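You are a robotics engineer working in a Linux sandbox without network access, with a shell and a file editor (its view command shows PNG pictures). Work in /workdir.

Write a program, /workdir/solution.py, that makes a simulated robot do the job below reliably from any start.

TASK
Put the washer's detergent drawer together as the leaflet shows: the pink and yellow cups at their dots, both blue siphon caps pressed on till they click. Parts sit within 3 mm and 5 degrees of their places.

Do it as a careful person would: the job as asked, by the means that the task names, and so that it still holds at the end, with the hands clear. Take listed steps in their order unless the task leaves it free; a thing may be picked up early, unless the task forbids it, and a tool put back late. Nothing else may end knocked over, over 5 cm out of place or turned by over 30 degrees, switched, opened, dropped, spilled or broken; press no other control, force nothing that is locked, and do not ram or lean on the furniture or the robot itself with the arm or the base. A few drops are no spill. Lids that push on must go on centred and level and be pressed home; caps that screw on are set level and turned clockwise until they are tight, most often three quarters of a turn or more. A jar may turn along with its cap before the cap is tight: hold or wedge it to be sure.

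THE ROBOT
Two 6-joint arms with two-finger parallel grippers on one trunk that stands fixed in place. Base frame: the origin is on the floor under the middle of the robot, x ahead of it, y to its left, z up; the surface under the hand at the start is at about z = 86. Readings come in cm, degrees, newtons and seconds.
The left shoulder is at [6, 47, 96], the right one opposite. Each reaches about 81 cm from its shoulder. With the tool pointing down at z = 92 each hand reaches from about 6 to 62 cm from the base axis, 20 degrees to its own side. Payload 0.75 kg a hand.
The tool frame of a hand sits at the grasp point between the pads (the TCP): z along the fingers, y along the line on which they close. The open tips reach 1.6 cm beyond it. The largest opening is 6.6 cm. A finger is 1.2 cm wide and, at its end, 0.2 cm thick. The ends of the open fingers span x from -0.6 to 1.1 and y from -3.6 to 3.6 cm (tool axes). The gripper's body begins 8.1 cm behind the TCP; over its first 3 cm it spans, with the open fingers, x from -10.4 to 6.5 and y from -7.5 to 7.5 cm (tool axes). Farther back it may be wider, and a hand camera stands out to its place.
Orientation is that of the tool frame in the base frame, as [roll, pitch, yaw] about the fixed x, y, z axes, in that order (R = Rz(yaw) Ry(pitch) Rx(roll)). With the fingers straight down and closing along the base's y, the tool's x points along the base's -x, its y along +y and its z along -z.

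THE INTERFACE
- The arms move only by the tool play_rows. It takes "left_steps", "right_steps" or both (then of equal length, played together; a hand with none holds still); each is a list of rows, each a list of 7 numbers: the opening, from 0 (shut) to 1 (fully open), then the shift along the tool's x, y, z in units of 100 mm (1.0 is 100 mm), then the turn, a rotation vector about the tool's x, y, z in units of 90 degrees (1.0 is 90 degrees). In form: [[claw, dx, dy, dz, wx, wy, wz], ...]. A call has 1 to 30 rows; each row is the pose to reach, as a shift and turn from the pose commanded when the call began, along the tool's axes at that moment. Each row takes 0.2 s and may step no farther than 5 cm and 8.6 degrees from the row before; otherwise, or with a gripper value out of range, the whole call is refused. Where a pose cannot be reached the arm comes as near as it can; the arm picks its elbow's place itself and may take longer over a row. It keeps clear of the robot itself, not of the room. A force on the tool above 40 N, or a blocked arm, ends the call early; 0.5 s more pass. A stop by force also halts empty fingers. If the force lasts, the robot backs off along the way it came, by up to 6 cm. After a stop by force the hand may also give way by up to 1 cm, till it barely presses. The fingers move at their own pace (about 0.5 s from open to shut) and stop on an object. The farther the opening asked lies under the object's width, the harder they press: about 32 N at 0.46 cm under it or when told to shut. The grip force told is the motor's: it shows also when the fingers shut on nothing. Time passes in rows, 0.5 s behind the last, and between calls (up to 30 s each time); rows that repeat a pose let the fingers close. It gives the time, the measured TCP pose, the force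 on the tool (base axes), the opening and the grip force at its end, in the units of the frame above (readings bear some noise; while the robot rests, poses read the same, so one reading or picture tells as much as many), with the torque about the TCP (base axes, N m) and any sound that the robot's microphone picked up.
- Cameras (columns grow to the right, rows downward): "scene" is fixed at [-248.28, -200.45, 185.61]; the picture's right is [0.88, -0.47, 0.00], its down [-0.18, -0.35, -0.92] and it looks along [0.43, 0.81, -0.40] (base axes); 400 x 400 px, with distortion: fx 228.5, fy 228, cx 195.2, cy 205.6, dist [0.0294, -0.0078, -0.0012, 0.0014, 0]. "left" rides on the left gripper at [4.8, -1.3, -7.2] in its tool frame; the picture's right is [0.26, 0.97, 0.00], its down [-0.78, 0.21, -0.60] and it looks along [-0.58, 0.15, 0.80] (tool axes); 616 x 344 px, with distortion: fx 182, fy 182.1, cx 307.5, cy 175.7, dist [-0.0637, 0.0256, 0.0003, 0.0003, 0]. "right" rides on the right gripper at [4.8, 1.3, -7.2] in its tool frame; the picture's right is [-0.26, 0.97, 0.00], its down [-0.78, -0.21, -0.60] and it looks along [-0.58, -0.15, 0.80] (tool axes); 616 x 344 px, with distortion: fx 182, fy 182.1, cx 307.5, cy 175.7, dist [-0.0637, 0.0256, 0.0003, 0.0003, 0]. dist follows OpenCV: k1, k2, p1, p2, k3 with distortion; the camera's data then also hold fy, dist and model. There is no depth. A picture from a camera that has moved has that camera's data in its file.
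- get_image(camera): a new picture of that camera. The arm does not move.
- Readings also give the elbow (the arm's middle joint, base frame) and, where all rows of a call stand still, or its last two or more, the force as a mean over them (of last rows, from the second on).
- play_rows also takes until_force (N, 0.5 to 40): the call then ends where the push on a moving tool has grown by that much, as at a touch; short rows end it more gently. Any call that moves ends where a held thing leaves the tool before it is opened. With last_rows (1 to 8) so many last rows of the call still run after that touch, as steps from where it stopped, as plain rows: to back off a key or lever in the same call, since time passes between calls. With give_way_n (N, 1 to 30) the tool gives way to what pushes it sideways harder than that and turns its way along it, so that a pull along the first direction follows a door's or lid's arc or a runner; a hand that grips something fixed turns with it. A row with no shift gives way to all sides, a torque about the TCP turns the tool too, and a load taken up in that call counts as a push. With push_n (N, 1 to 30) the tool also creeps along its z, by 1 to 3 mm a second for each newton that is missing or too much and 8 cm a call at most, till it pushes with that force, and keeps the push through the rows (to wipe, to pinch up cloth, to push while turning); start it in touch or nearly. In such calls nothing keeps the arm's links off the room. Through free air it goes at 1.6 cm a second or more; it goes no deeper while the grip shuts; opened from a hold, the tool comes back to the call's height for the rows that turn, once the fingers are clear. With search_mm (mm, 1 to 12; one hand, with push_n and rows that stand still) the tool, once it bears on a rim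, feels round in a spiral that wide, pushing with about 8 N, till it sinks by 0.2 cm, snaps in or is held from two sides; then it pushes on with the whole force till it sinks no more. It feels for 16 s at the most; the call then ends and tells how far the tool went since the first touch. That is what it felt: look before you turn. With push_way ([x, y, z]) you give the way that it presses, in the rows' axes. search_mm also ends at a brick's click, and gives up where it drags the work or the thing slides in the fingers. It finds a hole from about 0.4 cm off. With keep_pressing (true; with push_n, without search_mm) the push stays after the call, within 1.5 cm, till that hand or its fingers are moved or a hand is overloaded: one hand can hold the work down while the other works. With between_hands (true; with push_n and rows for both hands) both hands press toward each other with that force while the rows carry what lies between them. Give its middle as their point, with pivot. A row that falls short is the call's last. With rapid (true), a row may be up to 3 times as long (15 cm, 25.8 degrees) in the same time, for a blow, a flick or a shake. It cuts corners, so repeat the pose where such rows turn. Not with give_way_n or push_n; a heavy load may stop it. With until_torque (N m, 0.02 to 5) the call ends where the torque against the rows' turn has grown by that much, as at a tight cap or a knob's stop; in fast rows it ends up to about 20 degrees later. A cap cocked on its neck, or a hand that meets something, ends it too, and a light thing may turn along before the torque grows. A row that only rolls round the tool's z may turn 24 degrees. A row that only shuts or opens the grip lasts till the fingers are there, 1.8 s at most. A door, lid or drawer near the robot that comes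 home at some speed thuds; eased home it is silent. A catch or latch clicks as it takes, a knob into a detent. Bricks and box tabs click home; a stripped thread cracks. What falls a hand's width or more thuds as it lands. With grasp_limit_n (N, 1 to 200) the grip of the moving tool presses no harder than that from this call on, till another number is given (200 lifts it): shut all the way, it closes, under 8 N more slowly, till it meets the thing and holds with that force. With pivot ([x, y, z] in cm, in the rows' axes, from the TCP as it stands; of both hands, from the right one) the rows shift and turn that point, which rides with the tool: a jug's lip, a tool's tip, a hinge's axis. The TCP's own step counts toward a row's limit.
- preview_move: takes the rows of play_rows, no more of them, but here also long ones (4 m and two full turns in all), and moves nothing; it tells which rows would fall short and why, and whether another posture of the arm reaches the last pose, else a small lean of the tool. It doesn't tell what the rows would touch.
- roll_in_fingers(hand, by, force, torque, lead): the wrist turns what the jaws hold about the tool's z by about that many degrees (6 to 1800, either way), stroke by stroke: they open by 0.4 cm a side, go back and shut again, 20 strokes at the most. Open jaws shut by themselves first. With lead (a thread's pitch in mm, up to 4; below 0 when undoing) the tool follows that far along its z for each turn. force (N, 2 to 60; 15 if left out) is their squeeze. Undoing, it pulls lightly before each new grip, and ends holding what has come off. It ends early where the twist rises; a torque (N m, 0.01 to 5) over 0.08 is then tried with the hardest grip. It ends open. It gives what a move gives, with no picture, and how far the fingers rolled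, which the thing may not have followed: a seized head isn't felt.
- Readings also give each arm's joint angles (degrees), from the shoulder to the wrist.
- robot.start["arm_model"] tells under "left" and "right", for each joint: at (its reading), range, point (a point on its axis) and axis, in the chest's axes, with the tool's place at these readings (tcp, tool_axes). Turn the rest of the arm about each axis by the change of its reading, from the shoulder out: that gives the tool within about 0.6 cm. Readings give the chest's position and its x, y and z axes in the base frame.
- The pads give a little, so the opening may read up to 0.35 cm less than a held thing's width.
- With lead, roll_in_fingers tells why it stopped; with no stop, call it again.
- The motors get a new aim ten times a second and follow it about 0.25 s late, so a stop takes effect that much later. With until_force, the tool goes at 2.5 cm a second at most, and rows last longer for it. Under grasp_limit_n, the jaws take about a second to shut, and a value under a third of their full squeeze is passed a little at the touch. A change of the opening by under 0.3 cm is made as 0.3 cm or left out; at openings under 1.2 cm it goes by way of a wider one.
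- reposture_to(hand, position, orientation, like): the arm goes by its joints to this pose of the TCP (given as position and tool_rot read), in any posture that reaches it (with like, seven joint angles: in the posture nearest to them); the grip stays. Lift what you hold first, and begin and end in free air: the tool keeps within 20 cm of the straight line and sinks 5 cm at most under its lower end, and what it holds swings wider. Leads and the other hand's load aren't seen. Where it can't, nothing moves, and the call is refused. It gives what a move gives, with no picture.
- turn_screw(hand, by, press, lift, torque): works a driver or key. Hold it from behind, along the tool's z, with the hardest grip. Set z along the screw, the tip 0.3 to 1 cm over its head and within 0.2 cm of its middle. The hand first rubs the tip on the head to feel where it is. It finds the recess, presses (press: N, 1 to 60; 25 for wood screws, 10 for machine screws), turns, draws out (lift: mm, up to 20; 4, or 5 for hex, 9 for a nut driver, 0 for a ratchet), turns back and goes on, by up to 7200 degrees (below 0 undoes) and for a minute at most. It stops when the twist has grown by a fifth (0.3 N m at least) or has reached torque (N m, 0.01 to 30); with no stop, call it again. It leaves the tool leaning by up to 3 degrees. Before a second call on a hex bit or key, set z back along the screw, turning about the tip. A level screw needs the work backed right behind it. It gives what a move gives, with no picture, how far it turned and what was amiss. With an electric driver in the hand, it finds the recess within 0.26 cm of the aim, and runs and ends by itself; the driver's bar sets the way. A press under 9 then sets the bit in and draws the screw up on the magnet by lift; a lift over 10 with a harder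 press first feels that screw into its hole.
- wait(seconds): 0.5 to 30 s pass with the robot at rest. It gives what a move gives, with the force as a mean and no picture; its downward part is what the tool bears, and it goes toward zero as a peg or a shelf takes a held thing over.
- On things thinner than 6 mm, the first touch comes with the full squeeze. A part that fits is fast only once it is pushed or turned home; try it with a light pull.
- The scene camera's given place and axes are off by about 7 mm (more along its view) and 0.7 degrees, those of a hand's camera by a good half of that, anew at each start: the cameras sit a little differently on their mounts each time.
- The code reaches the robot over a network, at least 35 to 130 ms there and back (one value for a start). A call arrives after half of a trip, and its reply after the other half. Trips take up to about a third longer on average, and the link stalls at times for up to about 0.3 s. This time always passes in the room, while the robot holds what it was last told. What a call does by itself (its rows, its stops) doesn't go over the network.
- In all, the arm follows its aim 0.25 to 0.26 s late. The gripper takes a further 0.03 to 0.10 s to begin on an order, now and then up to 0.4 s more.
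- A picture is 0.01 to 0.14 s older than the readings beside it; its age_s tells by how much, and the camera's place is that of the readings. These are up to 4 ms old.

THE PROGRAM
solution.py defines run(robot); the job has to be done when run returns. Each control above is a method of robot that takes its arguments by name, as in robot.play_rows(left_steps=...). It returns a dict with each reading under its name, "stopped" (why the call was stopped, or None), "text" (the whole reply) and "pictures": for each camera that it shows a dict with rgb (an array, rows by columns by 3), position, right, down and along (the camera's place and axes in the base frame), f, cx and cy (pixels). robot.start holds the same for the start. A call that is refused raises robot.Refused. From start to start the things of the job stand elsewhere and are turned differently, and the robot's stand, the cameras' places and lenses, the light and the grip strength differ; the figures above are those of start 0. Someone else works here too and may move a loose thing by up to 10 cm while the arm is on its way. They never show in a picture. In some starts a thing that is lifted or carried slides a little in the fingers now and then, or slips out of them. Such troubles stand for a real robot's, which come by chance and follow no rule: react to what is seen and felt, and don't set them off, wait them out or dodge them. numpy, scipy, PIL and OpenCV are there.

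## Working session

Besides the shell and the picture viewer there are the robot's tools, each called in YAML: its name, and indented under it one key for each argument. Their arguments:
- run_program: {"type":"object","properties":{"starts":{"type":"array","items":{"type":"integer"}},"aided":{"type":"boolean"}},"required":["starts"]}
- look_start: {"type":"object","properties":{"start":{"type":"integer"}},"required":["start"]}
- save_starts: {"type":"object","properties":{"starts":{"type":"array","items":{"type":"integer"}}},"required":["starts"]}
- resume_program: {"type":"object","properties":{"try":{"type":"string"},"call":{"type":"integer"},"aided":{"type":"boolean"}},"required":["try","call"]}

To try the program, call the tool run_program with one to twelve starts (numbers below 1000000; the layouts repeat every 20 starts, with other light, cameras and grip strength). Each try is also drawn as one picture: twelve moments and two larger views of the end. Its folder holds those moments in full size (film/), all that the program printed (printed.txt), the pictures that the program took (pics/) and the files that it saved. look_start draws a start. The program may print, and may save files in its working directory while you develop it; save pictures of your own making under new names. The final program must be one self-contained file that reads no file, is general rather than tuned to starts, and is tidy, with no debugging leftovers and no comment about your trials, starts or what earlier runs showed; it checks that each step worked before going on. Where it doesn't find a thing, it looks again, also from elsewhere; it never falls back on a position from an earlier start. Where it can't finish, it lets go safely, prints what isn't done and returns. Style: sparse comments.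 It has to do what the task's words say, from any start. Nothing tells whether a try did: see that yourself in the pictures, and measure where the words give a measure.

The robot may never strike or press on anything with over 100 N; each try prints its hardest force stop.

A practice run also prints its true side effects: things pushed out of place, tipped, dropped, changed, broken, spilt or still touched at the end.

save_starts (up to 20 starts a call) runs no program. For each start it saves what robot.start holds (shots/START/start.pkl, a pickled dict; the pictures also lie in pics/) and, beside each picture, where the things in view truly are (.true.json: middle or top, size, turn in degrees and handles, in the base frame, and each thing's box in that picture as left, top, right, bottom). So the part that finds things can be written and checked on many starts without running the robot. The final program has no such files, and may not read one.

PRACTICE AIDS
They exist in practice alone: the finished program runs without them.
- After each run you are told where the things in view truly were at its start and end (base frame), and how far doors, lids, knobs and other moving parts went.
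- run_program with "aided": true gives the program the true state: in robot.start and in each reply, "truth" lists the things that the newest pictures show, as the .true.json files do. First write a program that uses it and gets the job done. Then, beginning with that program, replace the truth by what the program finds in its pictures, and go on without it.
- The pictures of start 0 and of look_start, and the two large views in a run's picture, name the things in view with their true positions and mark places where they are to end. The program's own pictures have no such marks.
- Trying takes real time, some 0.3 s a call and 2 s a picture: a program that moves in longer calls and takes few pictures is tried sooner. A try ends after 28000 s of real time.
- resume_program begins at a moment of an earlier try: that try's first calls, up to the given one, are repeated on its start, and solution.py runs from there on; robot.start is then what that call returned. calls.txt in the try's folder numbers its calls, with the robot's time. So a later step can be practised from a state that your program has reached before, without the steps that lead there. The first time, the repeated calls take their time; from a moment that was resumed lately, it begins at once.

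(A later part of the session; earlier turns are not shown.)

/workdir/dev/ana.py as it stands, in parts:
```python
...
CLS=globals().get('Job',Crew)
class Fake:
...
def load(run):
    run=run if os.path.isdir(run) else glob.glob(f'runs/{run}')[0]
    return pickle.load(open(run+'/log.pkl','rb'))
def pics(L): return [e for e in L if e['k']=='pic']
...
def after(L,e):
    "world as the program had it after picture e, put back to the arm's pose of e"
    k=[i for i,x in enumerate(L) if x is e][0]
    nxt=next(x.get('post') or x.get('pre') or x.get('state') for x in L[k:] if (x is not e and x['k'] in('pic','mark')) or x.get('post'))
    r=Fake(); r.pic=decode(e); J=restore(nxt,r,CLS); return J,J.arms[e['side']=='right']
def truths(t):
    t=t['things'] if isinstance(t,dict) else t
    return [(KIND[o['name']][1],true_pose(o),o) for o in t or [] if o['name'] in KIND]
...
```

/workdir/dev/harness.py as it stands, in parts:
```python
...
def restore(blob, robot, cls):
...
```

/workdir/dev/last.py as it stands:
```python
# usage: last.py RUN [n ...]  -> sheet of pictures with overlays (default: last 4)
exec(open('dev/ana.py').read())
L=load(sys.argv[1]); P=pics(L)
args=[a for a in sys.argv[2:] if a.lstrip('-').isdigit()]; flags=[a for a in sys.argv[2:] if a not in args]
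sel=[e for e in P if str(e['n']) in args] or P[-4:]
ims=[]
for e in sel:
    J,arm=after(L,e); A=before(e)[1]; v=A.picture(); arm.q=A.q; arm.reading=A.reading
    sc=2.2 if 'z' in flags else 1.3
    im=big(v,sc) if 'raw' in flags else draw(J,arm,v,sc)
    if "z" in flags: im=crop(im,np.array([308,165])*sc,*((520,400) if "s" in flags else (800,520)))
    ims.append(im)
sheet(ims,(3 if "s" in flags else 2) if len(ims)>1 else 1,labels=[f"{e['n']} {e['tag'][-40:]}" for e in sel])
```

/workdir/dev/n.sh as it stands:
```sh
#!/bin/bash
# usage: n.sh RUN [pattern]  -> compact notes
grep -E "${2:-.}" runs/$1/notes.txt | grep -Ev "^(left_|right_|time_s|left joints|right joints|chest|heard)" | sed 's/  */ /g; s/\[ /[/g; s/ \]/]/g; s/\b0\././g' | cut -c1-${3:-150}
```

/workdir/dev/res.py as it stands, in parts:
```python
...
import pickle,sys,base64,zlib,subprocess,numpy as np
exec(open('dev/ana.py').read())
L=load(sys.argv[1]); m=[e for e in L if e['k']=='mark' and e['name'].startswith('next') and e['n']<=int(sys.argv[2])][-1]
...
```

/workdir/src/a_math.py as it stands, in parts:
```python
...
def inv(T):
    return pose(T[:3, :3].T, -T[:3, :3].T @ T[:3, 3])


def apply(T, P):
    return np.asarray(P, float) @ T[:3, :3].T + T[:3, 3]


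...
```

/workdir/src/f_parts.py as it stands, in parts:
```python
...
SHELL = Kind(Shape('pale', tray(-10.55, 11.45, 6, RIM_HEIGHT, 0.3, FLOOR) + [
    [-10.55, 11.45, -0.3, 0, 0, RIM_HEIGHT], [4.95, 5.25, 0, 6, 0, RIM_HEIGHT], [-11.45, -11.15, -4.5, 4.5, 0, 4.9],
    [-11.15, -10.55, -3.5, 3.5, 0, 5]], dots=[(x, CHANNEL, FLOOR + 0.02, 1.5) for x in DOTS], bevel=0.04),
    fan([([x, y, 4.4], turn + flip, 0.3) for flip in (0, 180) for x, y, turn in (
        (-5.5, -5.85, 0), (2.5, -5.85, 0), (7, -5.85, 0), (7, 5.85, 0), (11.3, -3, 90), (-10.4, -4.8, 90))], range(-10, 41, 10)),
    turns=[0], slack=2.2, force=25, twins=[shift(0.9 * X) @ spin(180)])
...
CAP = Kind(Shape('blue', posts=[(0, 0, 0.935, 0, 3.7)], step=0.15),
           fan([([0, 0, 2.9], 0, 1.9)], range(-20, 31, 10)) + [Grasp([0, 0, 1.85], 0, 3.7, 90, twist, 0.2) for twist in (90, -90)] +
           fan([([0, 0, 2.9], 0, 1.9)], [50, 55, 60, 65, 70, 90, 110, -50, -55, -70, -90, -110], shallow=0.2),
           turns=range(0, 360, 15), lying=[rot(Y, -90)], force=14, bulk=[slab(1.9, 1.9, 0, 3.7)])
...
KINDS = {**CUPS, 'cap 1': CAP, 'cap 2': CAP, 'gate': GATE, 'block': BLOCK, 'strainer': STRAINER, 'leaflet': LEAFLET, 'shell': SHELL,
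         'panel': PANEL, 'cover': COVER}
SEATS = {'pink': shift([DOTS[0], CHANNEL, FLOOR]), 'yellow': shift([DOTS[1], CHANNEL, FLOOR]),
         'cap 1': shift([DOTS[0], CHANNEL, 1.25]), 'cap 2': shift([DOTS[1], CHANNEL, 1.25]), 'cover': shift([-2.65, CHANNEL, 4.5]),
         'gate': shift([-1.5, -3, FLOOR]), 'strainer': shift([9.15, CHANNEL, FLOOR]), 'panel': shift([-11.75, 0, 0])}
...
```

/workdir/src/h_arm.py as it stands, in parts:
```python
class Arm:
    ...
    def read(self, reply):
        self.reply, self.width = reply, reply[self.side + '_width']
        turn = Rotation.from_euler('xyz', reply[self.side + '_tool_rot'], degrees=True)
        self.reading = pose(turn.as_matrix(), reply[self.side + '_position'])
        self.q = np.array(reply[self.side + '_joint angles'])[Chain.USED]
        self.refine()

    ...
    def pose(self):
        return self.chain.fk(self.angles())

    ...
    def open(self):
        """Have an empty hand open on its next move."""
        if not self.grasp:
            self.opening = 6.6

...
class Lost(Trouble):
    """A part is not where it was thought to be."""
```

run_program:
  starts: [34,35,36,37,38,39,23,51]
  aided: true

```text
start 34: the program ran to its end; ended at 628 s after 399 calls; force stops 0; side effects: none; picture: runs/019_start34/film.png
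truly, at the start (base frame, cm): detergent drawer shell middle [49.2, 5.9, 88.6], turned -91.0 degrees; softener cup middle [36.1, 19.3, 87.7], turned -11.0 degrees; bleach cup middle [32.6, 10.2, 87.7], turned 135.0 degrees; liquid gate middle [34.9, -16.0, 89.4], turned -89.0 degrees; strainer plate middle [35.0, -20.6, 89.4], turned -89.0 degrees; cup cover middle [50.7, -17.8, 87.2], turned -93.0 degrees; front panel middle [43.2, -18.1, 89.5], turned 6.0 degrees; siphon cap middle [35.2, 1.2, 86.9], turned -155.0 degrees; siphon cap middle [35.9, -8.6, 86.9], turned 49.0 degrees; drying block middle [34.9, -18.3, 86.8], turned -89.0 degrees; detergent drawer leaflet middle [43.8, -48.4, 99.3], turned -90.0 degrees; battery tester middle [62.0, -6.0, 87.9], turned -90.0 degrees; bath thermometer middle [60.0, 25.6, 86.8], turned -90.0 degrees; denture middle [63.8, 7.2, 86.7], turned -75.0 degrees; wet hairbrush middle [61.0, -35.1, 87.6], turned -84.0 degrees; top middle right bench drawer middle [49.0, 3.4, 71.1], slid to 0.0 (shut 0.0, open 36.8)
truly, at the end (base frame, cm): detergent drawer shell middle [38.9, 0.9, 88.6], turned 165.0 degrees; softener cup middle [44.2, -3.3, 88.1], turned -15.0 degrees; bleach cup middle [37.5, -1.6, 88.1], turned -14.0 degrees; liquid gate middle [41.2, 3.5, 89.4], turned -15.0 degrees; strainer plate middle [29.2, 0.5, 89.4], turned -15.0 degrees; cup cover middle [40.7, -2.5, 91.7], turned -15.0 degrees; front panel middle [50.3, -2.1, 89.5], turned 165.0 degrees; siphon cap middle [37.5, -1.6, 89.0], turned 85.0 degrees; detergent drawer leaflet middle [43.8, -48.4, 99.3], turned -90.0 degrees; drying block middle [34.9, -18.3, 86.8], turned -88.0 degrees
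truly, parts that move: top middle right bench drawer slides from 0 (shut) to 368 (open) mm: 0 at the start, 0 to 0 on the way, 0 at the end; brush head turns from 0 (shut) to 360 (open) degrees: -0 at the start, -0 to -0 on the way, -0 at the end; thermometer button slides from 0 (shut) to 4 (open) mm: -0 at the start, -0 to -0 on the way, -0 at the end; toothbrush button slides from 0 (shut) to 4 (open) mm: -0 at the start, -0 to -0 on the way, -0 at the end; top right bench drawer slides from 0 (shut) to 368 (open) mm: 0 at the start, 0 to 0 on the way, 0 at the end
All parts are fitted.

start 35: the program ran to its end; ended at 509 s after 373 calls; force stops 0; side effects: none; picture: runs/019_start35/film.png
truly, at the start (base frame, cm): detergent drawer shell middle [41.7, 14.0, 88.6], turned -86.0 degrees; softener cup middle [34.8, 31.1, 87.7], turned -52.0 degrees; bleach cup middle [29.8, 20.1, 87.7], turned -152.0 degrees; liquid gate middle [33.1, -11.1, 89.4], turned -102.0 degrees; strainer plate middle [32.2, -15.6, 89.4], turned -102.0 degrees; cup cover middle [52.0, -12.1, 87.2], turned -176.0 degrees; front panel middle [39.7, -9.3, 89.5], turned 178.0 degrees; siphon cap middle [29.0, 14.0, 87.8], turned -85.0 degrees; siphon cap middle [27.5, -0.1, 86.9], turned 113.0 degrees; drying block middle [32.7, -13.3, 86.8], turned -102.0 degrees; thermometer button middle [55.0, 26.2, 87.9], slid to -0.0 (shut 0.0, open 0.4); bath thermometer middle [55.0, 30.6, 86.8], turned -90.0 degrees; denture middle [58.8, 12.2, 86.7], turned -75.0 degrees; brush head middle [68.8, 20.0, 107.5], turned to -0.0 degrees (shut 0.0, open 360.0); water jug middle [58.6, 45.2, 94.0], turned -150.0 degrees; battery tester middle [57.0, -1.0, 87.9], turned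 -90.0 degrees
truly, at the end (base frame, cm): detergent drawer shell middle [29.9, 4.7, 88.6], turned -85.0 degrees; softener cup middle [32.2, 11.1, 88.1], turned -85.0 degrees; bleach cup middle [32.8, 4.2, 88.1], turned -85.0 degrees; liquid gate middle [26.8, 6.0, 89.4], turned -85.0 degrees; strainer plate middle [33.6, -4.2, 89.3], turned -85.0 degrees; cup cover middle [32.6, 7.6, 91.7], turned -85.0 degrees; front panel middle [28.9, 16.5, 89.5], turned -85.0 degrees; siphon cap middle [32.8, 4.2, 89.0], turned 59.0 degrees; siphon cap middle [32.2, 11.1, 89.0], turned 50.0 degrees; detergent drawer leaflet middle [36.0, -41.3, 99.3], turned -89.0 degrees; drying block middle [32.6, -13.4, 86.8], turned -102.0 degrees; water jug middle [58.6, 45.2, 94.0], turned -150.0 degrees; bath thermometer middle [55.0, 30.6, 86.8], turned -90.0 degrees
truly, parts that move: thermometer button slides from 0 (shut) to 4 (open) mm: -0 at the start, -0 to -0 on the way, -0 at the end; brush head turns from 0 (shut) to 360 (open) degrees: -0 at the start, -0 to -0 on the way, -0 at the end; top middle right bench drawer slides from 0 (shut) to 368 (open) mm: 0 at the start, 0 to 0 on the way, 0 at the end; toothbrush button slides from 0 (shut) to 4 (open) mm: -0 at the start, -0 to -0 on the way, -0 at the end; top middle left bench drawer slides from 0 (shut) to 368 (open) mm: 0 at the start, 0 to 0 on the way, 0 at the end; top right bench drawer slides from 0 (shut) to 368 (open) mm: 0 at the start, 0 to 0 on the way, 0 at the end; next dose button slides from 0 (shut) to 4 (open) mm: -0 at the start, -0 to -0 on the way, -0 at the end
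All parts are fitted.

start 36: the program ran to its end; ended at 479 s after 322 calls; force stops 0; side effects: none; picture: runs/019_start36/film.png
truly, at the start (base frame, cm): detergent drawer shell middle [42.8, 16.8, 88.6], turned -94.0 degrees; softener cup middle [30.7, 29.0, 87.7], turned -120.0 degrees; bleach cup middle [30.5, 13.6, 87.7], turned -90.0 degrees; liquid gate middle [32.0, -12.8, 89.4], turned -90.0 degrees; strainer plate middle [32.1, -17.4, 89.4], turned -90.0 degrees; cup cover middle [45.9, -11.4, 87.2], turned -92.0 degrees; front panel middle [39.1, -11.8, 89.5], turned 5.0 degrees; siphon cap middle [27.2, 3.0, 87.8], turned -98.0 degrees; siphon cap middle [32.8, -4.3, 86.9], turned -139.0 degrees; drying block middle [32.1, -15.1, 86.8], turned -90.0 degrees; detergent drawer leaflet middle [38.4, -43.7, 99.3], turned -90.0 degrees; battery tester middle [57.0, -1.0, 87.9], turned -90.0 degrees; denture middle [58.8, 12.2, 86.7], turned -75.0 degrees; bath thermometer middle [55.0, 30.6, 86.8], turned -90.0 degrees; wet hairbrush middle [56.0, -30.1, 87.6], turned -84.0 degrees; brush head middle [68.8, 20.0, 107.5], turned to -0.0 degrees (shut 0.0, open 360.0)
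truly, at the end (base frame, cm): detergent drawer shell middle [33.7, 4.4, 88.6], turned 3.0 degrees; softener cup middle [27.4, 6.9, 88.1], turned 3.0 degrees; bleach cup middle [34.3, 7.3, 88.1], turned 3.0 degrees; liquid gate middle [32.2, 1.4, 89.3], turned 3.0 degrees; strainer plate middle [42.8, 7.8, 89.3], turned 3.0 degrees; cup cover middle [30.8, 7.2, 91.7], turned 3.0 degrees; front panel middle [21.9, 3.9, 89.5], turned 3.0 degrees; siphon cap middle [27.4, 6.9, 89.0], turned -18.0 degrees; siphon cap middle [34.3, 7.3, 89.0], turned -15.0 degrees; detergent drawer leaflet middle [38.4, -43.7, 99.3], turned -90.0 degrees; drying block middle [32.1, -15.1, 86.8], turned -90.0 degrees; water jug middle [58.6, 45.2, 94.0], turned -150.0 degrees; wet hairbrush middle [56.0, -30.1, 87.6], turned -84.0 degrees
truly, parts that move: brush head turns from 0 (shut) to 360 (open) degrees: -0 at the start, -0 to -0 on the way, -0 at the end; top middle right bench drawer slides from 0 (shut) to 368 (open) mm: 0 at the start, 0 to 0 on the way, 0 at the end; thermometer button slides from 0 (shut) to 4 (open) mm: -0 at the start, -0 to -0 on the way, -0 at the end; top middle left bench drawer slides from 0 (shut) to 368 (open) mm: 0 at the start, 0 to 0 on the way, 0 at the end; toothbrush button slides from 0 (shut) to 4 (open) mm: -0 at the start, -0 to -0 on the way, -0 at the end; top right bench drawer slides from 0 (shut) to 368 (open) mm: 0 at the start, 0 to 0 on the way, 0 at the end
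All parts are fitted.

start 37: the program ran to its end; ended at 769 s after 538 calls; force stops 0; side effects: none; picture: runs/019_start37/film.png
truly, at the start (base frame, cm): detergent drawer shell middle [44.8, 10.9, 88.6], turned -92.0 degrees; softener cup middle [37.8, 29.6, 87.7], turned 121.0 degrees; bleach cup middle [31.7, 14.1, 87.7], turned -71.0 degrees; liquid gate middle [29.9, -12.9, 89.4], turned -88.0 degrees; strainer plate middle [30.1, -17.5, 89.4], turned -88.0 degrees; cup cover middle [45.7, -12.5, 87.2], turned -90.0 degrees; front panel middle [38.5, -13.2, 89.5], turned 0.0 degrees; siphon cap middle [25.7, 5.1, 86.9], turned -179.0 degrees; siphon cap middle [31.1, -3.8, 86.9], turned 127.0 degrees; drying block middle [30.0, -15.2, 86.8], turned -88.0 degrees; bath thermometer middle [55.0, 30.6, 86.8], turned -90.0 degrees; denture middle [58.8, 12.2, 86.7], turned -75.0 degrees; battery tester middle [57.0, -1.0, 87.9], turned -90.0 degrees; detergent drawer leaflet middle [37.9, -43.4, 99.3], turned -86.0 degrees; brush head middle [68.8, 20.0, 107.5], turned to -0.0 degrees (shut 0.0, open 360.0); top middle right bench drawer middle [44.0, 8.4, 71.1], slid to 0.0 (shut 0.0, open 36.8)
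truly, at the end (base frame, cm): detergent drawer shell middle [35.0, 7.7, 88.6], turned 66.0 degrees; softener cup middle [29.9, 3.1, 88.1], turned -114.0 degrees; bleach cup middle [32.7, 9.6, 88.1], turned -113.0 degrees; strainer plate middle [36.0, 17.3, 89.3], turned -114.0 degrees; cup cover middle [31.4, 6.4, 91.7], turned -114.0 degrees; front panel middle [30.3, -3.1, 89.5], turned 67.0 degrees; siphon cap middle [32.7, 9.6, 89.0], turned 53.0 degrees; siphon cap middle [29.9, 3.1, 89.0], turned 44.0 degrees; detergent drawer leaflet middle [37.9, -43.4, 99.3], turned -86.0 degrees; drying block middle [29.9, -15.0, 86.8], turned -88.0 degrees; water jug middle [58.6, 45.2, 94.0], turned -150.0 degrees
truly, parts that move: brush head turns from 0 (shut) to 360 (open) degrees: -0 at the start, -0 to -0 on the way, -0 at the end; top middle right bench drawer slides from 0 (shut) to 368 (open) mm: 0 at the start, 0 to 0 on the way, 0 at the end; thermometer button slides from 0 (shut) to 4 (open) mm: -0 at the start, -0 to -0 on the way, -0 at the end; top middle left bench drawer slides from 0 (shut) to 368 (open) mm: 0 at the start, 0 to 0 on the way, 0 at the end; toothbrush button slides from 0 (shut) to 4 (open) mm: -0 at the start, -0 to -0 on the way, -0 at the end; top right bench drawer slides from 0 (shut) to 368 (open) mm: 0 at the start, 0 to 0 on the way, 0 at the end
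All parts are fitted.

start 38: the program ran to its end; ended at 518 s after 338 calls; force stops 0; side effects: none; picture: runs/019_start38/film.png
truly, at the start (base frame, cm): detergent drawer shell middle [48.8, 16.1, 88.6], turned -83.0 degrees; softener cup middle [37.7, 35.8, 87.7], turned -16.0 degrees; bleach cup middle [36.2, 19.6, 87.7], turned 89.0 degrees; liquid gate middle [35.4, -2.4, 89.4], turned -79.0 degrees; strainer plate middle [36.3, -6.9, 89.4], turned -79.0 degrees; cup cover middle [50.7, -7.5, 87.2], turned -90.0 degrees; front panel middle [43.4, -6.9, 89.5], turned -7.0 degrees; siphon cap middle [37.4, 9.6, 87.8], turned -73.0 degrees; siphon cap middle [34.4, 5.6, 86.9], turned 173.0 degrees; drying block middle [35.9, -4.7, 86.8], turned -79.0 degrees; bath thermometer middle [60.0, 35.6, 86.8], turned -90.0 degrees; detergent drawer leaflet middle [40.3, -38.6, 99.3], turned -92.0 degrees; battery tester middle [62.0, 4.0, 87.9], turned -90.0 degrees; denture middle [63.8, 17.2, 86.7], turned -75.0 degrees; brush head middle [73.8, 25.0, 107.5], turned to -0.0 degrees (shut 0.0, open 360.0); water jug middle [63.6, 50.2, 94.0], turned -150.0 degrees
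truly, at the end (base frame, cm): detergent drawer shell middle [44.9, 17.5, 88.6], turned -58.0 degrees; softener cup middle [44.2, 24.3, 88.1], turned -58.0 degrees; bleach cup middle [47.8, 18.3, 88.1], turned 122.0 degrees; liquid gate middle [41.5, 17.3, 89.4], turned -58.0 degrees; strainer plate middle [52.2, 11.1, 89.3], turned -59.0 degrees; cup cover middle [46.0, 21.2, 91.7], turned -58.0 degrees; front panel middle [38.8, 27.5, 89.5], turned -58.0 degrees; siphon cap middle [44.2, 24.3, 89.0], turned 16.0 degrees; siphon cap middle [47.8, 18.3, 89.0], turned -121.0 degrees; detergent drawer leaflet middle [40.3, -38.6, 99.3], turned -92.0 degrees
truly, parts that move: brush head turns from 0 (shut) to 360 (open) degrees: -0 at the start, -0 to -0 on the way, -0 at the end; top middle right bench drawer slides from 0 (shut) to 368 (open) mm: 0 at the start, 0 to 0 on the way, 0 at the end; toothbrush button slides from 0 (shut) to 4 (open) mm: -0 at the start, -0 to -0 on the way, -0 at the end; top middle left bench drawer slides from 0 (shut) to 368 (open) mm: 0 at the start, 0 to 0 on the way, 0 at the end; thermometer button slides from 0 (shut) to 4 (open) mm: -0 at the start, -0 to -0 on the way, -0 at the end; top right bench drawer slides from 0 (shut) to 368 (open) mm: 0 at the start, 0 to 0 on the way, 0 at the end
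All parts are fitted.

start 39: the program ran to its end; ended at 507 s after 357 calls; force stops 0; side effects: none; picture: runs/019_start39/film.png
truly, at the start (base frame, cm): detergent drawer shell middle [54.0, 16.7, 88.6], turned -83.0 degrees; softener cup middle [41.3, 30.2, 87.7], turned -102.0 degrees; bleach cup middle [38.7, 20.8, 87.7], turned -73.0 degrees; liquid gate middle [38.5, -5.0, 89.4], turned -88.0 degrees; strainer plate middle [38.6, -9.6, 89.4], turned -88.0 degrees; cup cover middle [61.5, -6.1, 87.2], turned -178.0 degrees; front panel middle [47.1, -4.1, 89.5], turned -2.0 degrees; siphon cap middle [38.0, 6.4, 86.9], turned 131.0 degrees; siphon cap middle [37.8, 12.0, 86.9], turned -125.0 degrees; drying block middle [38.5, -7.3, 86.8], turned -88.0 degrees; detergent drawer leaflet middle [47.2, -37.1, 99.3], turned -90.0 degrees
truly, at the end (base frame, cm): detergent drawer shell middle [44.0, 16.2, 88.6], turned 51.0 degrees; softener cup middle [37.9, 13.1, 88.1], turned 51.0 degrees; bleach cup middle [42.3, 18.6, 88.1], turned 51.0 degrees; liquid gate middle [45.4, 13.1, 89.4], turned -129.0 degrees; strainer plate middle [47.6, 25.2, 89.3], turned -129.0 degrees; cup cover middle [40.2, 15.9, 91.7], turned -129.0 degrees; front panel middle [36.6, 7.0, 89.5], turned 51.0 degrees; siphon cap middle [37.9, 13.1, 89.0], turned -10.0 degrees; detergent drawer leaflet middle [47.2, -37.1, 99.3], turned -90.0 degrees
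truly, parts that move: top middle right bench drawer slides from 0 (shut) to 368 (open) mm: 0 at the start, 0 to 0 on the way, 0 at the end; thermometer button slides from 0 (shut) to 4 (open) mm: -0 at the start, -0 to -0 on the way, -0 at the end; toothbrush button slides from 0 (shut) to 4 (open) mm: -0 at the start, -0 to -0 on the way, -0 at the end; brush head turns from 0 (shut) to 360 (open) degrees: -0 at the start, -0 to -0 on the way, -0 at the end; top right bench drawer slides from 0 (shut) to 368 (open) mm: 0 at the start, 0 to 0 on the way, 0 at the end
All parts are fitted.

start 23: the program ran to its end; ended at 531 s after 340 calls; force stops 0; side effects: none; picture: runs/019_start23/film.png
truly, at the start (base frame, cm): detergent drawer shell middle [43.2, 16.2, 88.6], turned -101.0 degrees; softener cup middle [27.5, 30.0, 87.7], turned 29.0 degrees; bleach cup middle [28.9, 19.0, 87.7], turned 61.0 degrees; liquid gate middle [31.5, -12.1, 89.4], turned -104.0 degrees; strainer plate middle [30.4, -16.6, 89.4], turned -104.0 degrees; cup cover middle [44.4, -12.0, 87.2], turned -91.0 degrees; front panel middle [37.9, -5.1, 89.5], turned 1.0 degrees; siphon cap middle [27.3, 4.0, 86.9], turned -110.0 degrees; siphon cap middle [28.7, -4.8, 86.9], turned 147.0 degrees; drying block middle [30.9, -14.4, 86.8], turned -104.0 degrees; bath thermometer middle [55.0, 30.6, 86.8], turned -90.0 degrees; battery tester middle [57.0, -1.0, 87.9], turned -90.0 degrees; denture middle [58.8, 12.2, 86.7], turned -75.0 degrees; brush head middle [68.8, 20.0, 107.5], turned to -0.0 degrees (shut 0.0, open 360.0); top middle right bench drawer middle [44.0, 8.4, 71.1], slid to 0.0 (shut 0.0, open 36.8); detergent drawer leaflet middle [39.4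, -43.3, 99.3], turned -91.0 degrees
truly, at the end (base frame, cm): detergent drawer shell middle [42.7, 16.5, 88.6], turned -101.0 degrees; softener cup middle [46.6, 21.9, 88.1], turned 79.0 degrees; bleach cup middle [45.3, 15.2, 88.1], turned 79.0 degrees; liquid gate middle [40.0, 18.6, 89.4], turned -101.0 degrees; strainer plate middle [43.7, 6.9, 89.3], turned 79.0 degrees; cup cover middle [46.0, 18.5, 91.7], turned 79.0 degrees; front panel middle [45.0, 28.1, 89.5], turned -101.0 degrees; siphon cap middle [45.3, 15.2, 89.0], turned 24.0 degrees; siphon cap middle [46.6, 21.9, 89.0], turned 150.0 degrees; detergent drawer leaflet middle [39.4, -43.3, 99.3], turned -91.0 degrees; drying block middle [30.9, -14.3, 86.8], turned -104.0 degrees; water jug middle [58.6, 45.2, 94.0], turned -150.0 degrees; thermometer button middle [55.0, 26.2, 87.9], slid to -0.0 (shut 0.0, open 0.4); bath thermometer middle [55.0, 30.6, 86.8], turned -90.0 degrees; wet hairbrush middle [56.0, -30.1, 87.6], turned -84.0 degrees
truly, parts that move: brush head turns from 0 (shut) to 360 (open) degrees: -0 at the start, -0 to -0 on the way, -0 at the end; top middle right bench drawer slides from 0 (shut) to 368 (open) mm: 0 at the start, 0 to 0 on the way, 0 at the end; thermometer button slides from 0 (shut) to 4 (open) mm: -0 at the start, -0 to -0 on the way, -0 at the end; toothbrush button slides from 0 (shut) to 4 (open) mm: -0 at the start, -0 to -0 on the way, -0 at the end; top right bench drawer slides from 0 (shut) to 368 (open) mm: 0 at the start, 0 to 0 on the way, 0 at the end; next dose button slides from 0 (shut) to 4 (open) mm: -0 at the start, -0 to -0 on the way, -0 at the end
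All parts are fitted.

start 51: the program ran to its end; ended at 831 s after 561 calls; force stops 0; side effects: none; picture: runs/019_start51/film.png
truly, at the start (base frame, cm): detergent drawer shell middle [49.0, 20.0, 88.6], turned -90.0 degrees; softener cup middle [36.0, 27.1, 87.7], turned -81.0 degrees; bleach cup middle [36.8, 19.0, 87.7], turned -110.0 degrees; liquid gate middle [36.1, -1.5, 89.4], turned -86.0 degrees; strainer plate middle [36.5, -6.1, 89.4], turned -86.0 degrees; cup cover middle [50.3, -7.7, 87.2], turned -90.0 degrees; front panel middle [43.1, -8.9, 89.5], turned -1.0 degrees; siphon cap middle [41.0, 3.6, 86.9], turned -18.0 degrees; siphon cap middle [29.3, 12.4, 86.9], turned -122.0 degrees; drying block middle [36.3, -3.8, 86.8], turned -86.0 degrees; thermometer button middle [60.0, 31.2, 87.9], slid to -0.0 (shut 0.0, open 0.4); bath thermometer middle [60.0, 35.6, 86.8], turned -90.0 degrees; detergent drawer leaflet middle [42.7, -39.0, 99.3], turned -90.0 degrees; battery tester middle [62.0, 4.0, 87.9], turned -90.0 degrees; denture middle [63.8, 17.2, 86.7], turned -75.0 degrees; water jug middle [63.6, 50.2, 94.0], turned -150.0 degrees
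truly, at the end (base frame, cm): detergent drawer shell middle [45.2, 17.4, 88.6], turned -68.0 degrees; softener cup middle [45.5, 24.2, 88.1], turned -68.0 degrees; bleach cup middle [48.1, 17.7, 88.1], turned -68.0 degrees; liquid gate middle [41.8, 17.8, 89.4], turned -68.0 degrees; strainer plate middle [51.2, 9.8, 89.3], turned -68.0 degrees; cup cover middle [46.8, 20.9, 91.7], turned -68.0 degrees; front panel middle [40.8, 28.4, 89.5], turned -68.0 degrees; siphon cap middle [45.5, 24.2, 89.0], turned -141.0 degrees; detergent drawer leaflet middle [42.7, -39.0, 99.3], turned -90.0 degrees
truly, parts that move: thermometer button slides from 0 (shut) to 4 (open) mm: -0 at the start, -0 to -0 on the way, -0 at the end; brush head turns from 0 (shut) to 360 (open) degrees: -0 at the start, -0 to -0 on the way, -0 at the end; top middle right bench drawer slides from 0 (shut) to 368 (open) mm: 0 at the start, 0 to 0 on the way, 0 at the end; toothbrush button slides from 0 (shut) to 4 (open) mm: -0 at the start, -0 to -0 on the way, -0 at the end
All parts are fitted.
```

```bash
cd /workdir && export OMP_NUM_THREADS=1 && cat > dev/sc.py <<'E'
# usage: sc.py GLOB -> last true place of each part in the shell frame minus its seat (aided runs only)
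exec(open('dev/ana.py').read())
for run in sorted(glob.glob('runs/'+sys.argv[1])):
    L=load(run); res={}
    for e in pics(L):
        tr=truths(e['truth']); S=[T for k,T,o in tr if k is SHELL]
        if not S: continue
        for n,seat in SEATS.items():
            k=KINDS[n]; c=[(apply(inv(S[0]),apply(T,k.middle))-apply(seat,k.middle)) for kk,T,o in tr if kk is k]
            if c:
                d=min(c,key=np.linalg.norm)
                if k is not CAP or np.linalg.norm(d)<2: res[n]=d
    print(run[5:],' '.join(f'{n[:3]}{d[0]:+.1f},{d[1]:+.1f},{d[2]:+.1f}'.replace('0.','.') for n,d in res.items()))
E
python dev/sc.py '019*'; for r in runs/019_*; do echo -n "${r#runs/}: plans $(grep -c PLAN $r/notes.txt) snaps $(grep -c snap $r/notes.txt) "; grep -E "TROUBLE|thud|TURNED|RECAL|TWIN|REFUSED|REPLY stop" $r/notes.txt | sed 's/TROUBLE the//; s/REPLY//; s/ is not where it was/ gone/' | cut -c1-70 | tr '\n' ';'; echo; done | cut -c1-600
```

```text
019_start23 pin+.1,-.1,+.1 yel-.1,-.0,+.1 cov+.1,+.0,+.0 gat-.0,-.1,+.1 str+.1,-.0,+.1 pan-.1,+.0,+.0 cap+.1,-.1,-.2 cap-.1,-.0,-.2
019_start34 pin-.1,-.2,+.1 yel-.1,-.1,+.1 cov+.0,-.0,+.0 gat-.0,-.1,+.1 str+.1,+.0,+.1 pan-.0,-.1,+.0 cap-.1,-.2,-.2 cap-.1,-.1,-.2
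019_start35 pin-.0,-.0,+.1 yel-.1,-.0,+.1 cov-.0,+.1,+.0 gat-.1,+.0,+.1 str+.0,+.1,+.1 pan-.1,+.0,+.0 cap-.0,-.0,-.2 cap-.1,-.0,-.2
019_start36 pin-.0,-.0,+.1 yel-.1,+.0,+.1 cov-.1,+.1,+.0 gat-.2,+.1,+.1 str+.1,+.1,+.1 pan-.1,+.1,+.0 cap-.0,-.0,-.2 cap-.1,+.0,-.2
019_start37 pin-.1,-.1,+.1 yel-.0,+.0,+.1 cov-.0,-.1,+.0 gat-.0,+.0,+.1 str+.0,+.1,+.1 pan-.0,-.1,+.0 cap-.1,-.1,-.2 cap-.0,+.0,-.2
019_start38 pin+.0,+.2,+.1 yel+.0,+.0,+.1 cov+.1,+.0,+.0 gat-.1,+.0,+.1 str+.1,-.1,+.1 pan+.0,+.1,+.0 cap+.0,+.2,-.2 cap+.0,+.0,-.2
019_start39 pin-.1,-.1,+.1 yel-.1,-.0,+.1 cov+.0,-.1,+.0 gat-.0,-.0,+.1 str+.1,+.0,+.1 pan-.1,-.0,+.0 cap-.1,-.1,-.2 cap-.1,-.0,-.2
019_start51 pin-.0,-.0,+.1 yel-.0,-.0,+.1 cov+.0,-.1,+.0 gat-.1,-.0,+.1 str+.1,-.1,+.1 pan-.1,+.0,+.0 cap-.0,-.0,-.2 cap-.0,-.0,-.2
019_start23: plans 11 snaps 2 [334]  shell gone;
019_start34: plans 15 snaps 2 [346]  grip on the panel missed;[355]  grip on the panel missed;[363] RECAL panel;
019_start35: plans 13 snaps 2 [262]  gate does not go in;[334]  grip on the panel missed;[349] TURNED panel;
019_start36: plans 11 snaps 2 [58]  stopped in row 5 (left hand): the held thing left the tool; the ;[61]  yellow slipped out;[69] TWIN yellow;
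019_start37: plans 18 snaps 2 [55]  yellow gone;[172]  cap 1 does not go in;[185] RECAL pink;[206]  cap 1 does not go in;[286]  cap 1 does not go in;[473] RECAL strainer;
019_start38: plans 12 snaps 2 [12] TWIN pink;[15] TWIN pink;[31]  stopped in row 6 (left hand): the held thing left the tool; the ;[31]  pink slipped out;
019_start39: plans 12 snaps 2 [291]  stopped in row 6 (left hand): the force on the tool changed by ;[321]  grip on the panel missed;[327] RECAL panel;[352] RECAL shell;
019_start51: plans 20 snaps 2 [208] RECAL yellow;[226]  cap 2 does not go in;[274]  cap 2 does not go in;[292]  grip on the cap 2 missed;[296]  cap 2 gone;[387]  cap 2 does not go in;[393] RECAL shell;[441] RECAL cover;
```

```bash
cd /workdir && export OMP_NUM_THREADS=1 && P="(PLAN|TROUBLE|width|grip|look|REPLY|TURNED|RECAL)"; dev/n.sh 019_start34 "^\[(33[6-9]|3[45][0-9]|36[0-8])\] $P" 110 | grep -A30 "PLAN panel"; dev/n.sh 019_start35 "^\[(32[4-9]|3[34][0-9])\] $P" 110| grep -A14 "PLAN panel" | head -18;  dev/n.sh 019_start39 "^\[(31[0-9]|32[0-9]|33[0-2])\] $P" 110| grep -A14 "PLAN panel" | head -16
```

```text
[338] PLAN panel panel 3.32 right 30 1.40 None
[341] look ['take', 'expect'] panel .58 [.04 .18 .1 .29 -.19 -.38]
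[343] look ['take', 'expect'] panel .59 [. -.1 -.05 -.3 -.04 -.11]
[345] look ['move', 'take'] panel .53 [-. -.02 .03 -.14 -.02 .1]
[345] grip miss [.16 .03 -.04 -.2 .64 .04]
[346] width 2.23 1.40 25.80
[346] TROUBLE the grip on the panel missed
[348] PLAN panel panel 4.85 right 30 1.40 None
[350] look ['take', 'expect'] panel .51 [-.51 .07 .17 -.12 .01 -.06]
[352] look ['take', 'expect'] panel .58 [-.02 -.08 -.08 -.31 .12 .15]
[354] look ['move', 'take'] panel .44 [-. -. .05 -.12 .12 .06]
[354] grip miss [.01 .07 .03 -.09 -.04 -.1]
[355] width 2.23 1.40 25.30
[355] TROUBLE the grip on the panel missed
[357] PLAN panel panel 6.33 right 30 1.40 None
[359] look ['take', 'expect'] panel .53 [-.36 .1 .2 -.08 -.08 .25]
[361] look ['take', 'expect'] panel .63 [-.08 -.04 -.09 -.26 .15 .06]
[363] RECAL panel
[363] look ['move', 'take'] panel .61 [-.03 -.37 -. -.04 -.03 -.01]
[363] grip miss [.27 -. -.26 -.03 .28 .19]
[365] look ['move', 'take'] panel .58 [-.07 -.04 -.01 -.08 -.04 .06]
[365] grip miss [.1 -.06 .02 .08 .12 .03]
[366] width 1.37 1.40 26.40
[368] look ['place', 'move'] panel .57 [-.03 -.05 -.14 -.66 .36 -.51]
[336] PLAN panel panel 5.45 left 40 1.40 None
[338] look ['take', 'expect'] panel .52 [-.46 -.41 .15 -.08 .44 -.13]
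[340] look ['take', 'expect'] panel .52 [.08 .17 -.08 -.05 -.18 .18]
[342] look ['move', 'take'] panel .33 [.02 .03 .04 -.05 .09 .05]
[342] grip miss [-.03 .07 -.02 -.08 -.27 -.12]
[343] width 1.39 1.40 24.30
[345] look ['place', 'move'] panel .38 [.01 .14 -.01 .63 .05 -.24]
[348] look ['fit_in', 'expect'] shell None [-.1 -.06 -.06 -.13 .16 .08]
[349] TURNED panel
[349] look ['move', 'fit_in'] shell None [. . . . -.01 .] panel .48 [-.19 .08 .02 -.81 1.78 .94]
[314] PLAN panel panel 4.26 left 40 1.40 None
[316] look ['take', 'expect'] panel .45 [.28 .27 .13 .63 -.88 -.09]
[318] look ['take', 'expect'] panel .43 [-.11 -.07 .19 .14 -.21 -.21]
[320] look ['move', 'take'] panel .40 [-.05 . -. .16 -.25 -.12]
[320] grip miss [.1 .12 -.01 .16 -.22 -.47]
[321] width 2.24 1.40 25.60
[321] TROUBLE the grip on the panel missed
[323] PLAN panel panel 5.73 left 40 1.40 None
[325] look ['take', 'expect'] panel .57 [-.62 .2 .26 -.25 .14 -.22]
[327] RECAL panel
[327] look ['take', 'expect'] panel .57 [-.01 .83 .33 .94 -2.3 .59]
[329] look ['move', 'take'] panel .42 [-.03 -1. -.34 -.03 .99 .25]
[329] grip miss [.52 -.08 -.86 -.45 -.09 .46]
[331] look ['move', 'take'] panel .42 [-.18 -.21 .06 -.17 .32 -.12]
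[331] grip miss [.35 .19 -.05 -.24 .13 -.05]
```

```bash
cd /workdir && export OMP_NUM_THREADS=1 && python dev/last.py 019_start34 343 345 354 363 365 368 z s; python - <<'E'
exec(open('dev/ana.py').read())
for run in sorted(glob.glob('runs/01[679]_*')):
    L=load(run); last=None
    for i,e in enumerate(L):
        if e['k']=='pic': last=e
        if e['k']=='move' and 'grasp_limit_n' in e['kw'] and e['kw']['grasp_limit_n']==28:
            J,arm=after(L,last); t=J.things['panel']
            if 'post' in last: J=restore(last['post'],Fake(),CLS); arm=J.arms[last['side']=='right']; t=J.things['panel']
            T=inv(t.pose())@arm.pose(); tips=apply(T,np.array([[-.07,0,1.6],[.84,0,1.6]]))
            s=last['side']; print(run[5:],e['n'],s,'w',e['reply'][s+'_width'],'tip z',tips[:,2].round(2),'x',tips[0,0].round(2),'tilt',round(float(np.degrees(np.arcsin(T[1,2])))),'toolY.x',T[0,1].round(1))
E
```

```text
016_start12 395 right w 1.35 tip z [5.67 5.75] x -0.37 tilt -5 toolY.x -1.0
016_start12 432 right w 1.35 tip z [5.89 5.73] x -0.48 tilt -10 toolY.x 1.0
016_start4 461 left w 1.36 tip z [6.3  5.72] x -0.41 tilt 40 toolY.x -1.0
016_start7 366 right w 1.39 tip z [6.15 5.77] x -0.43 tilt -25 toolY.x 1.0
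016_start8 317 left w 2.24 tip z [6.25 5.61] x -0.33 tilt -45 toolY.x 1.0
016_start8 341 right w 1.36 tip z [5.75 5.75] x -0.48 tilt 0 toolY.x -1.0
016_start9 318 right w 1.36 tip z [5.8  5.64] x -0.5 tilt 10 toolY.x -1.0
016_start9 357 left w 1.36 tip z [5.93 5.7 ] x -0.41 tilt 15 toolY.x -1.0
017_start22 406 right w 1.36 tip z [5.94 5.63] x -0.5 tilt 20 toolY.x -1.0
017_start29 382 right w 1.37 tip z [5.91 5.83] x -0.41 tilt 5 toolY.x -1.0
017_start29 399 left w 2.28 tip z [5.76 5.76] x -0.37 tilt 0 toolY.x -1.0
017_start29 408 left w 1.37 tip z [6.08 5.85] x -0.54 tilt 15 toolY.x -1.0
017_start33 354 right w 1.37 tip z [5.93 5.85] x -0.33 tilt 5 toolY.x -1.0
017_start33 393 left w 1.48 tip z [5.84 5.84] x -0.51 tilt 0 toolY.x 1.0
017_start33 560 left w 2.23 tip z [5.81 6.05] x -0.3 tilt -15 toolY.x -1.0
017_start33 569 left w 1.4 tip z [5.98 5.75] x -0.38 tilt 15 toolY.x -1.0
017_start33 606 left w 1.37 tip z [6.15 5.9 ] x -0.5 tilt 16 toolY.x -1.0
019_start23 309 left w 1.35 tip z [5.84 6.07] x -0.31 tilt -15 toolY.x -1.0
019_start34 346 right w 2.23 tip z [6.19 5.75] x -0.41 tilt -29 toolY.x 1.0
019_start34 355 right w 2.23 tip z [6.22 5.76] x -0.38 tilt -30 toolY.x 1.0
019_start34 366 right w 1.37 tip z [6.18 5.73] x -0.51 tilt -30 toolY.x 1.0
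019_start35 334 left w 2.24 tip z [5.85 5.28] x -0.39 tilt 39 toolY.x -1.0
019_start35 343 left w 1.39 tip z [6.41 5.83] x -0.52 tilt 40 toolY.x -1.0
019_start36 301 right w 1.34 tip z [6.02 5.87] x -0.54 tilt 10 toolY.x -1.0
019_start37 516 right w 1.37 tip z [6.12 6.12] x -0.37 tilt 0 toolY.x -1.0
019_start38 200 right w 1.36 tip z [5.9  5.66] x -0.52 tilt 15 toolY.x -1.0
019_start38 311 left w 1.36 tip z [6.09 6.09] x -0.26 tilt 0 toolY.x 1.0
019_start39 321 left w 2.24 tip z [6.32 5.73] x -0.33 tilt -40 toolY.x 1.0
019_start39 334 left w 1.34 tip z [6.24 5.66] x -0.25 tilt -40 toolY.x 1.0
019_start51 531 left w 1.35 tip z [6.36 5.77] x -0.36 tilt -40 toolY.x 1.0
```

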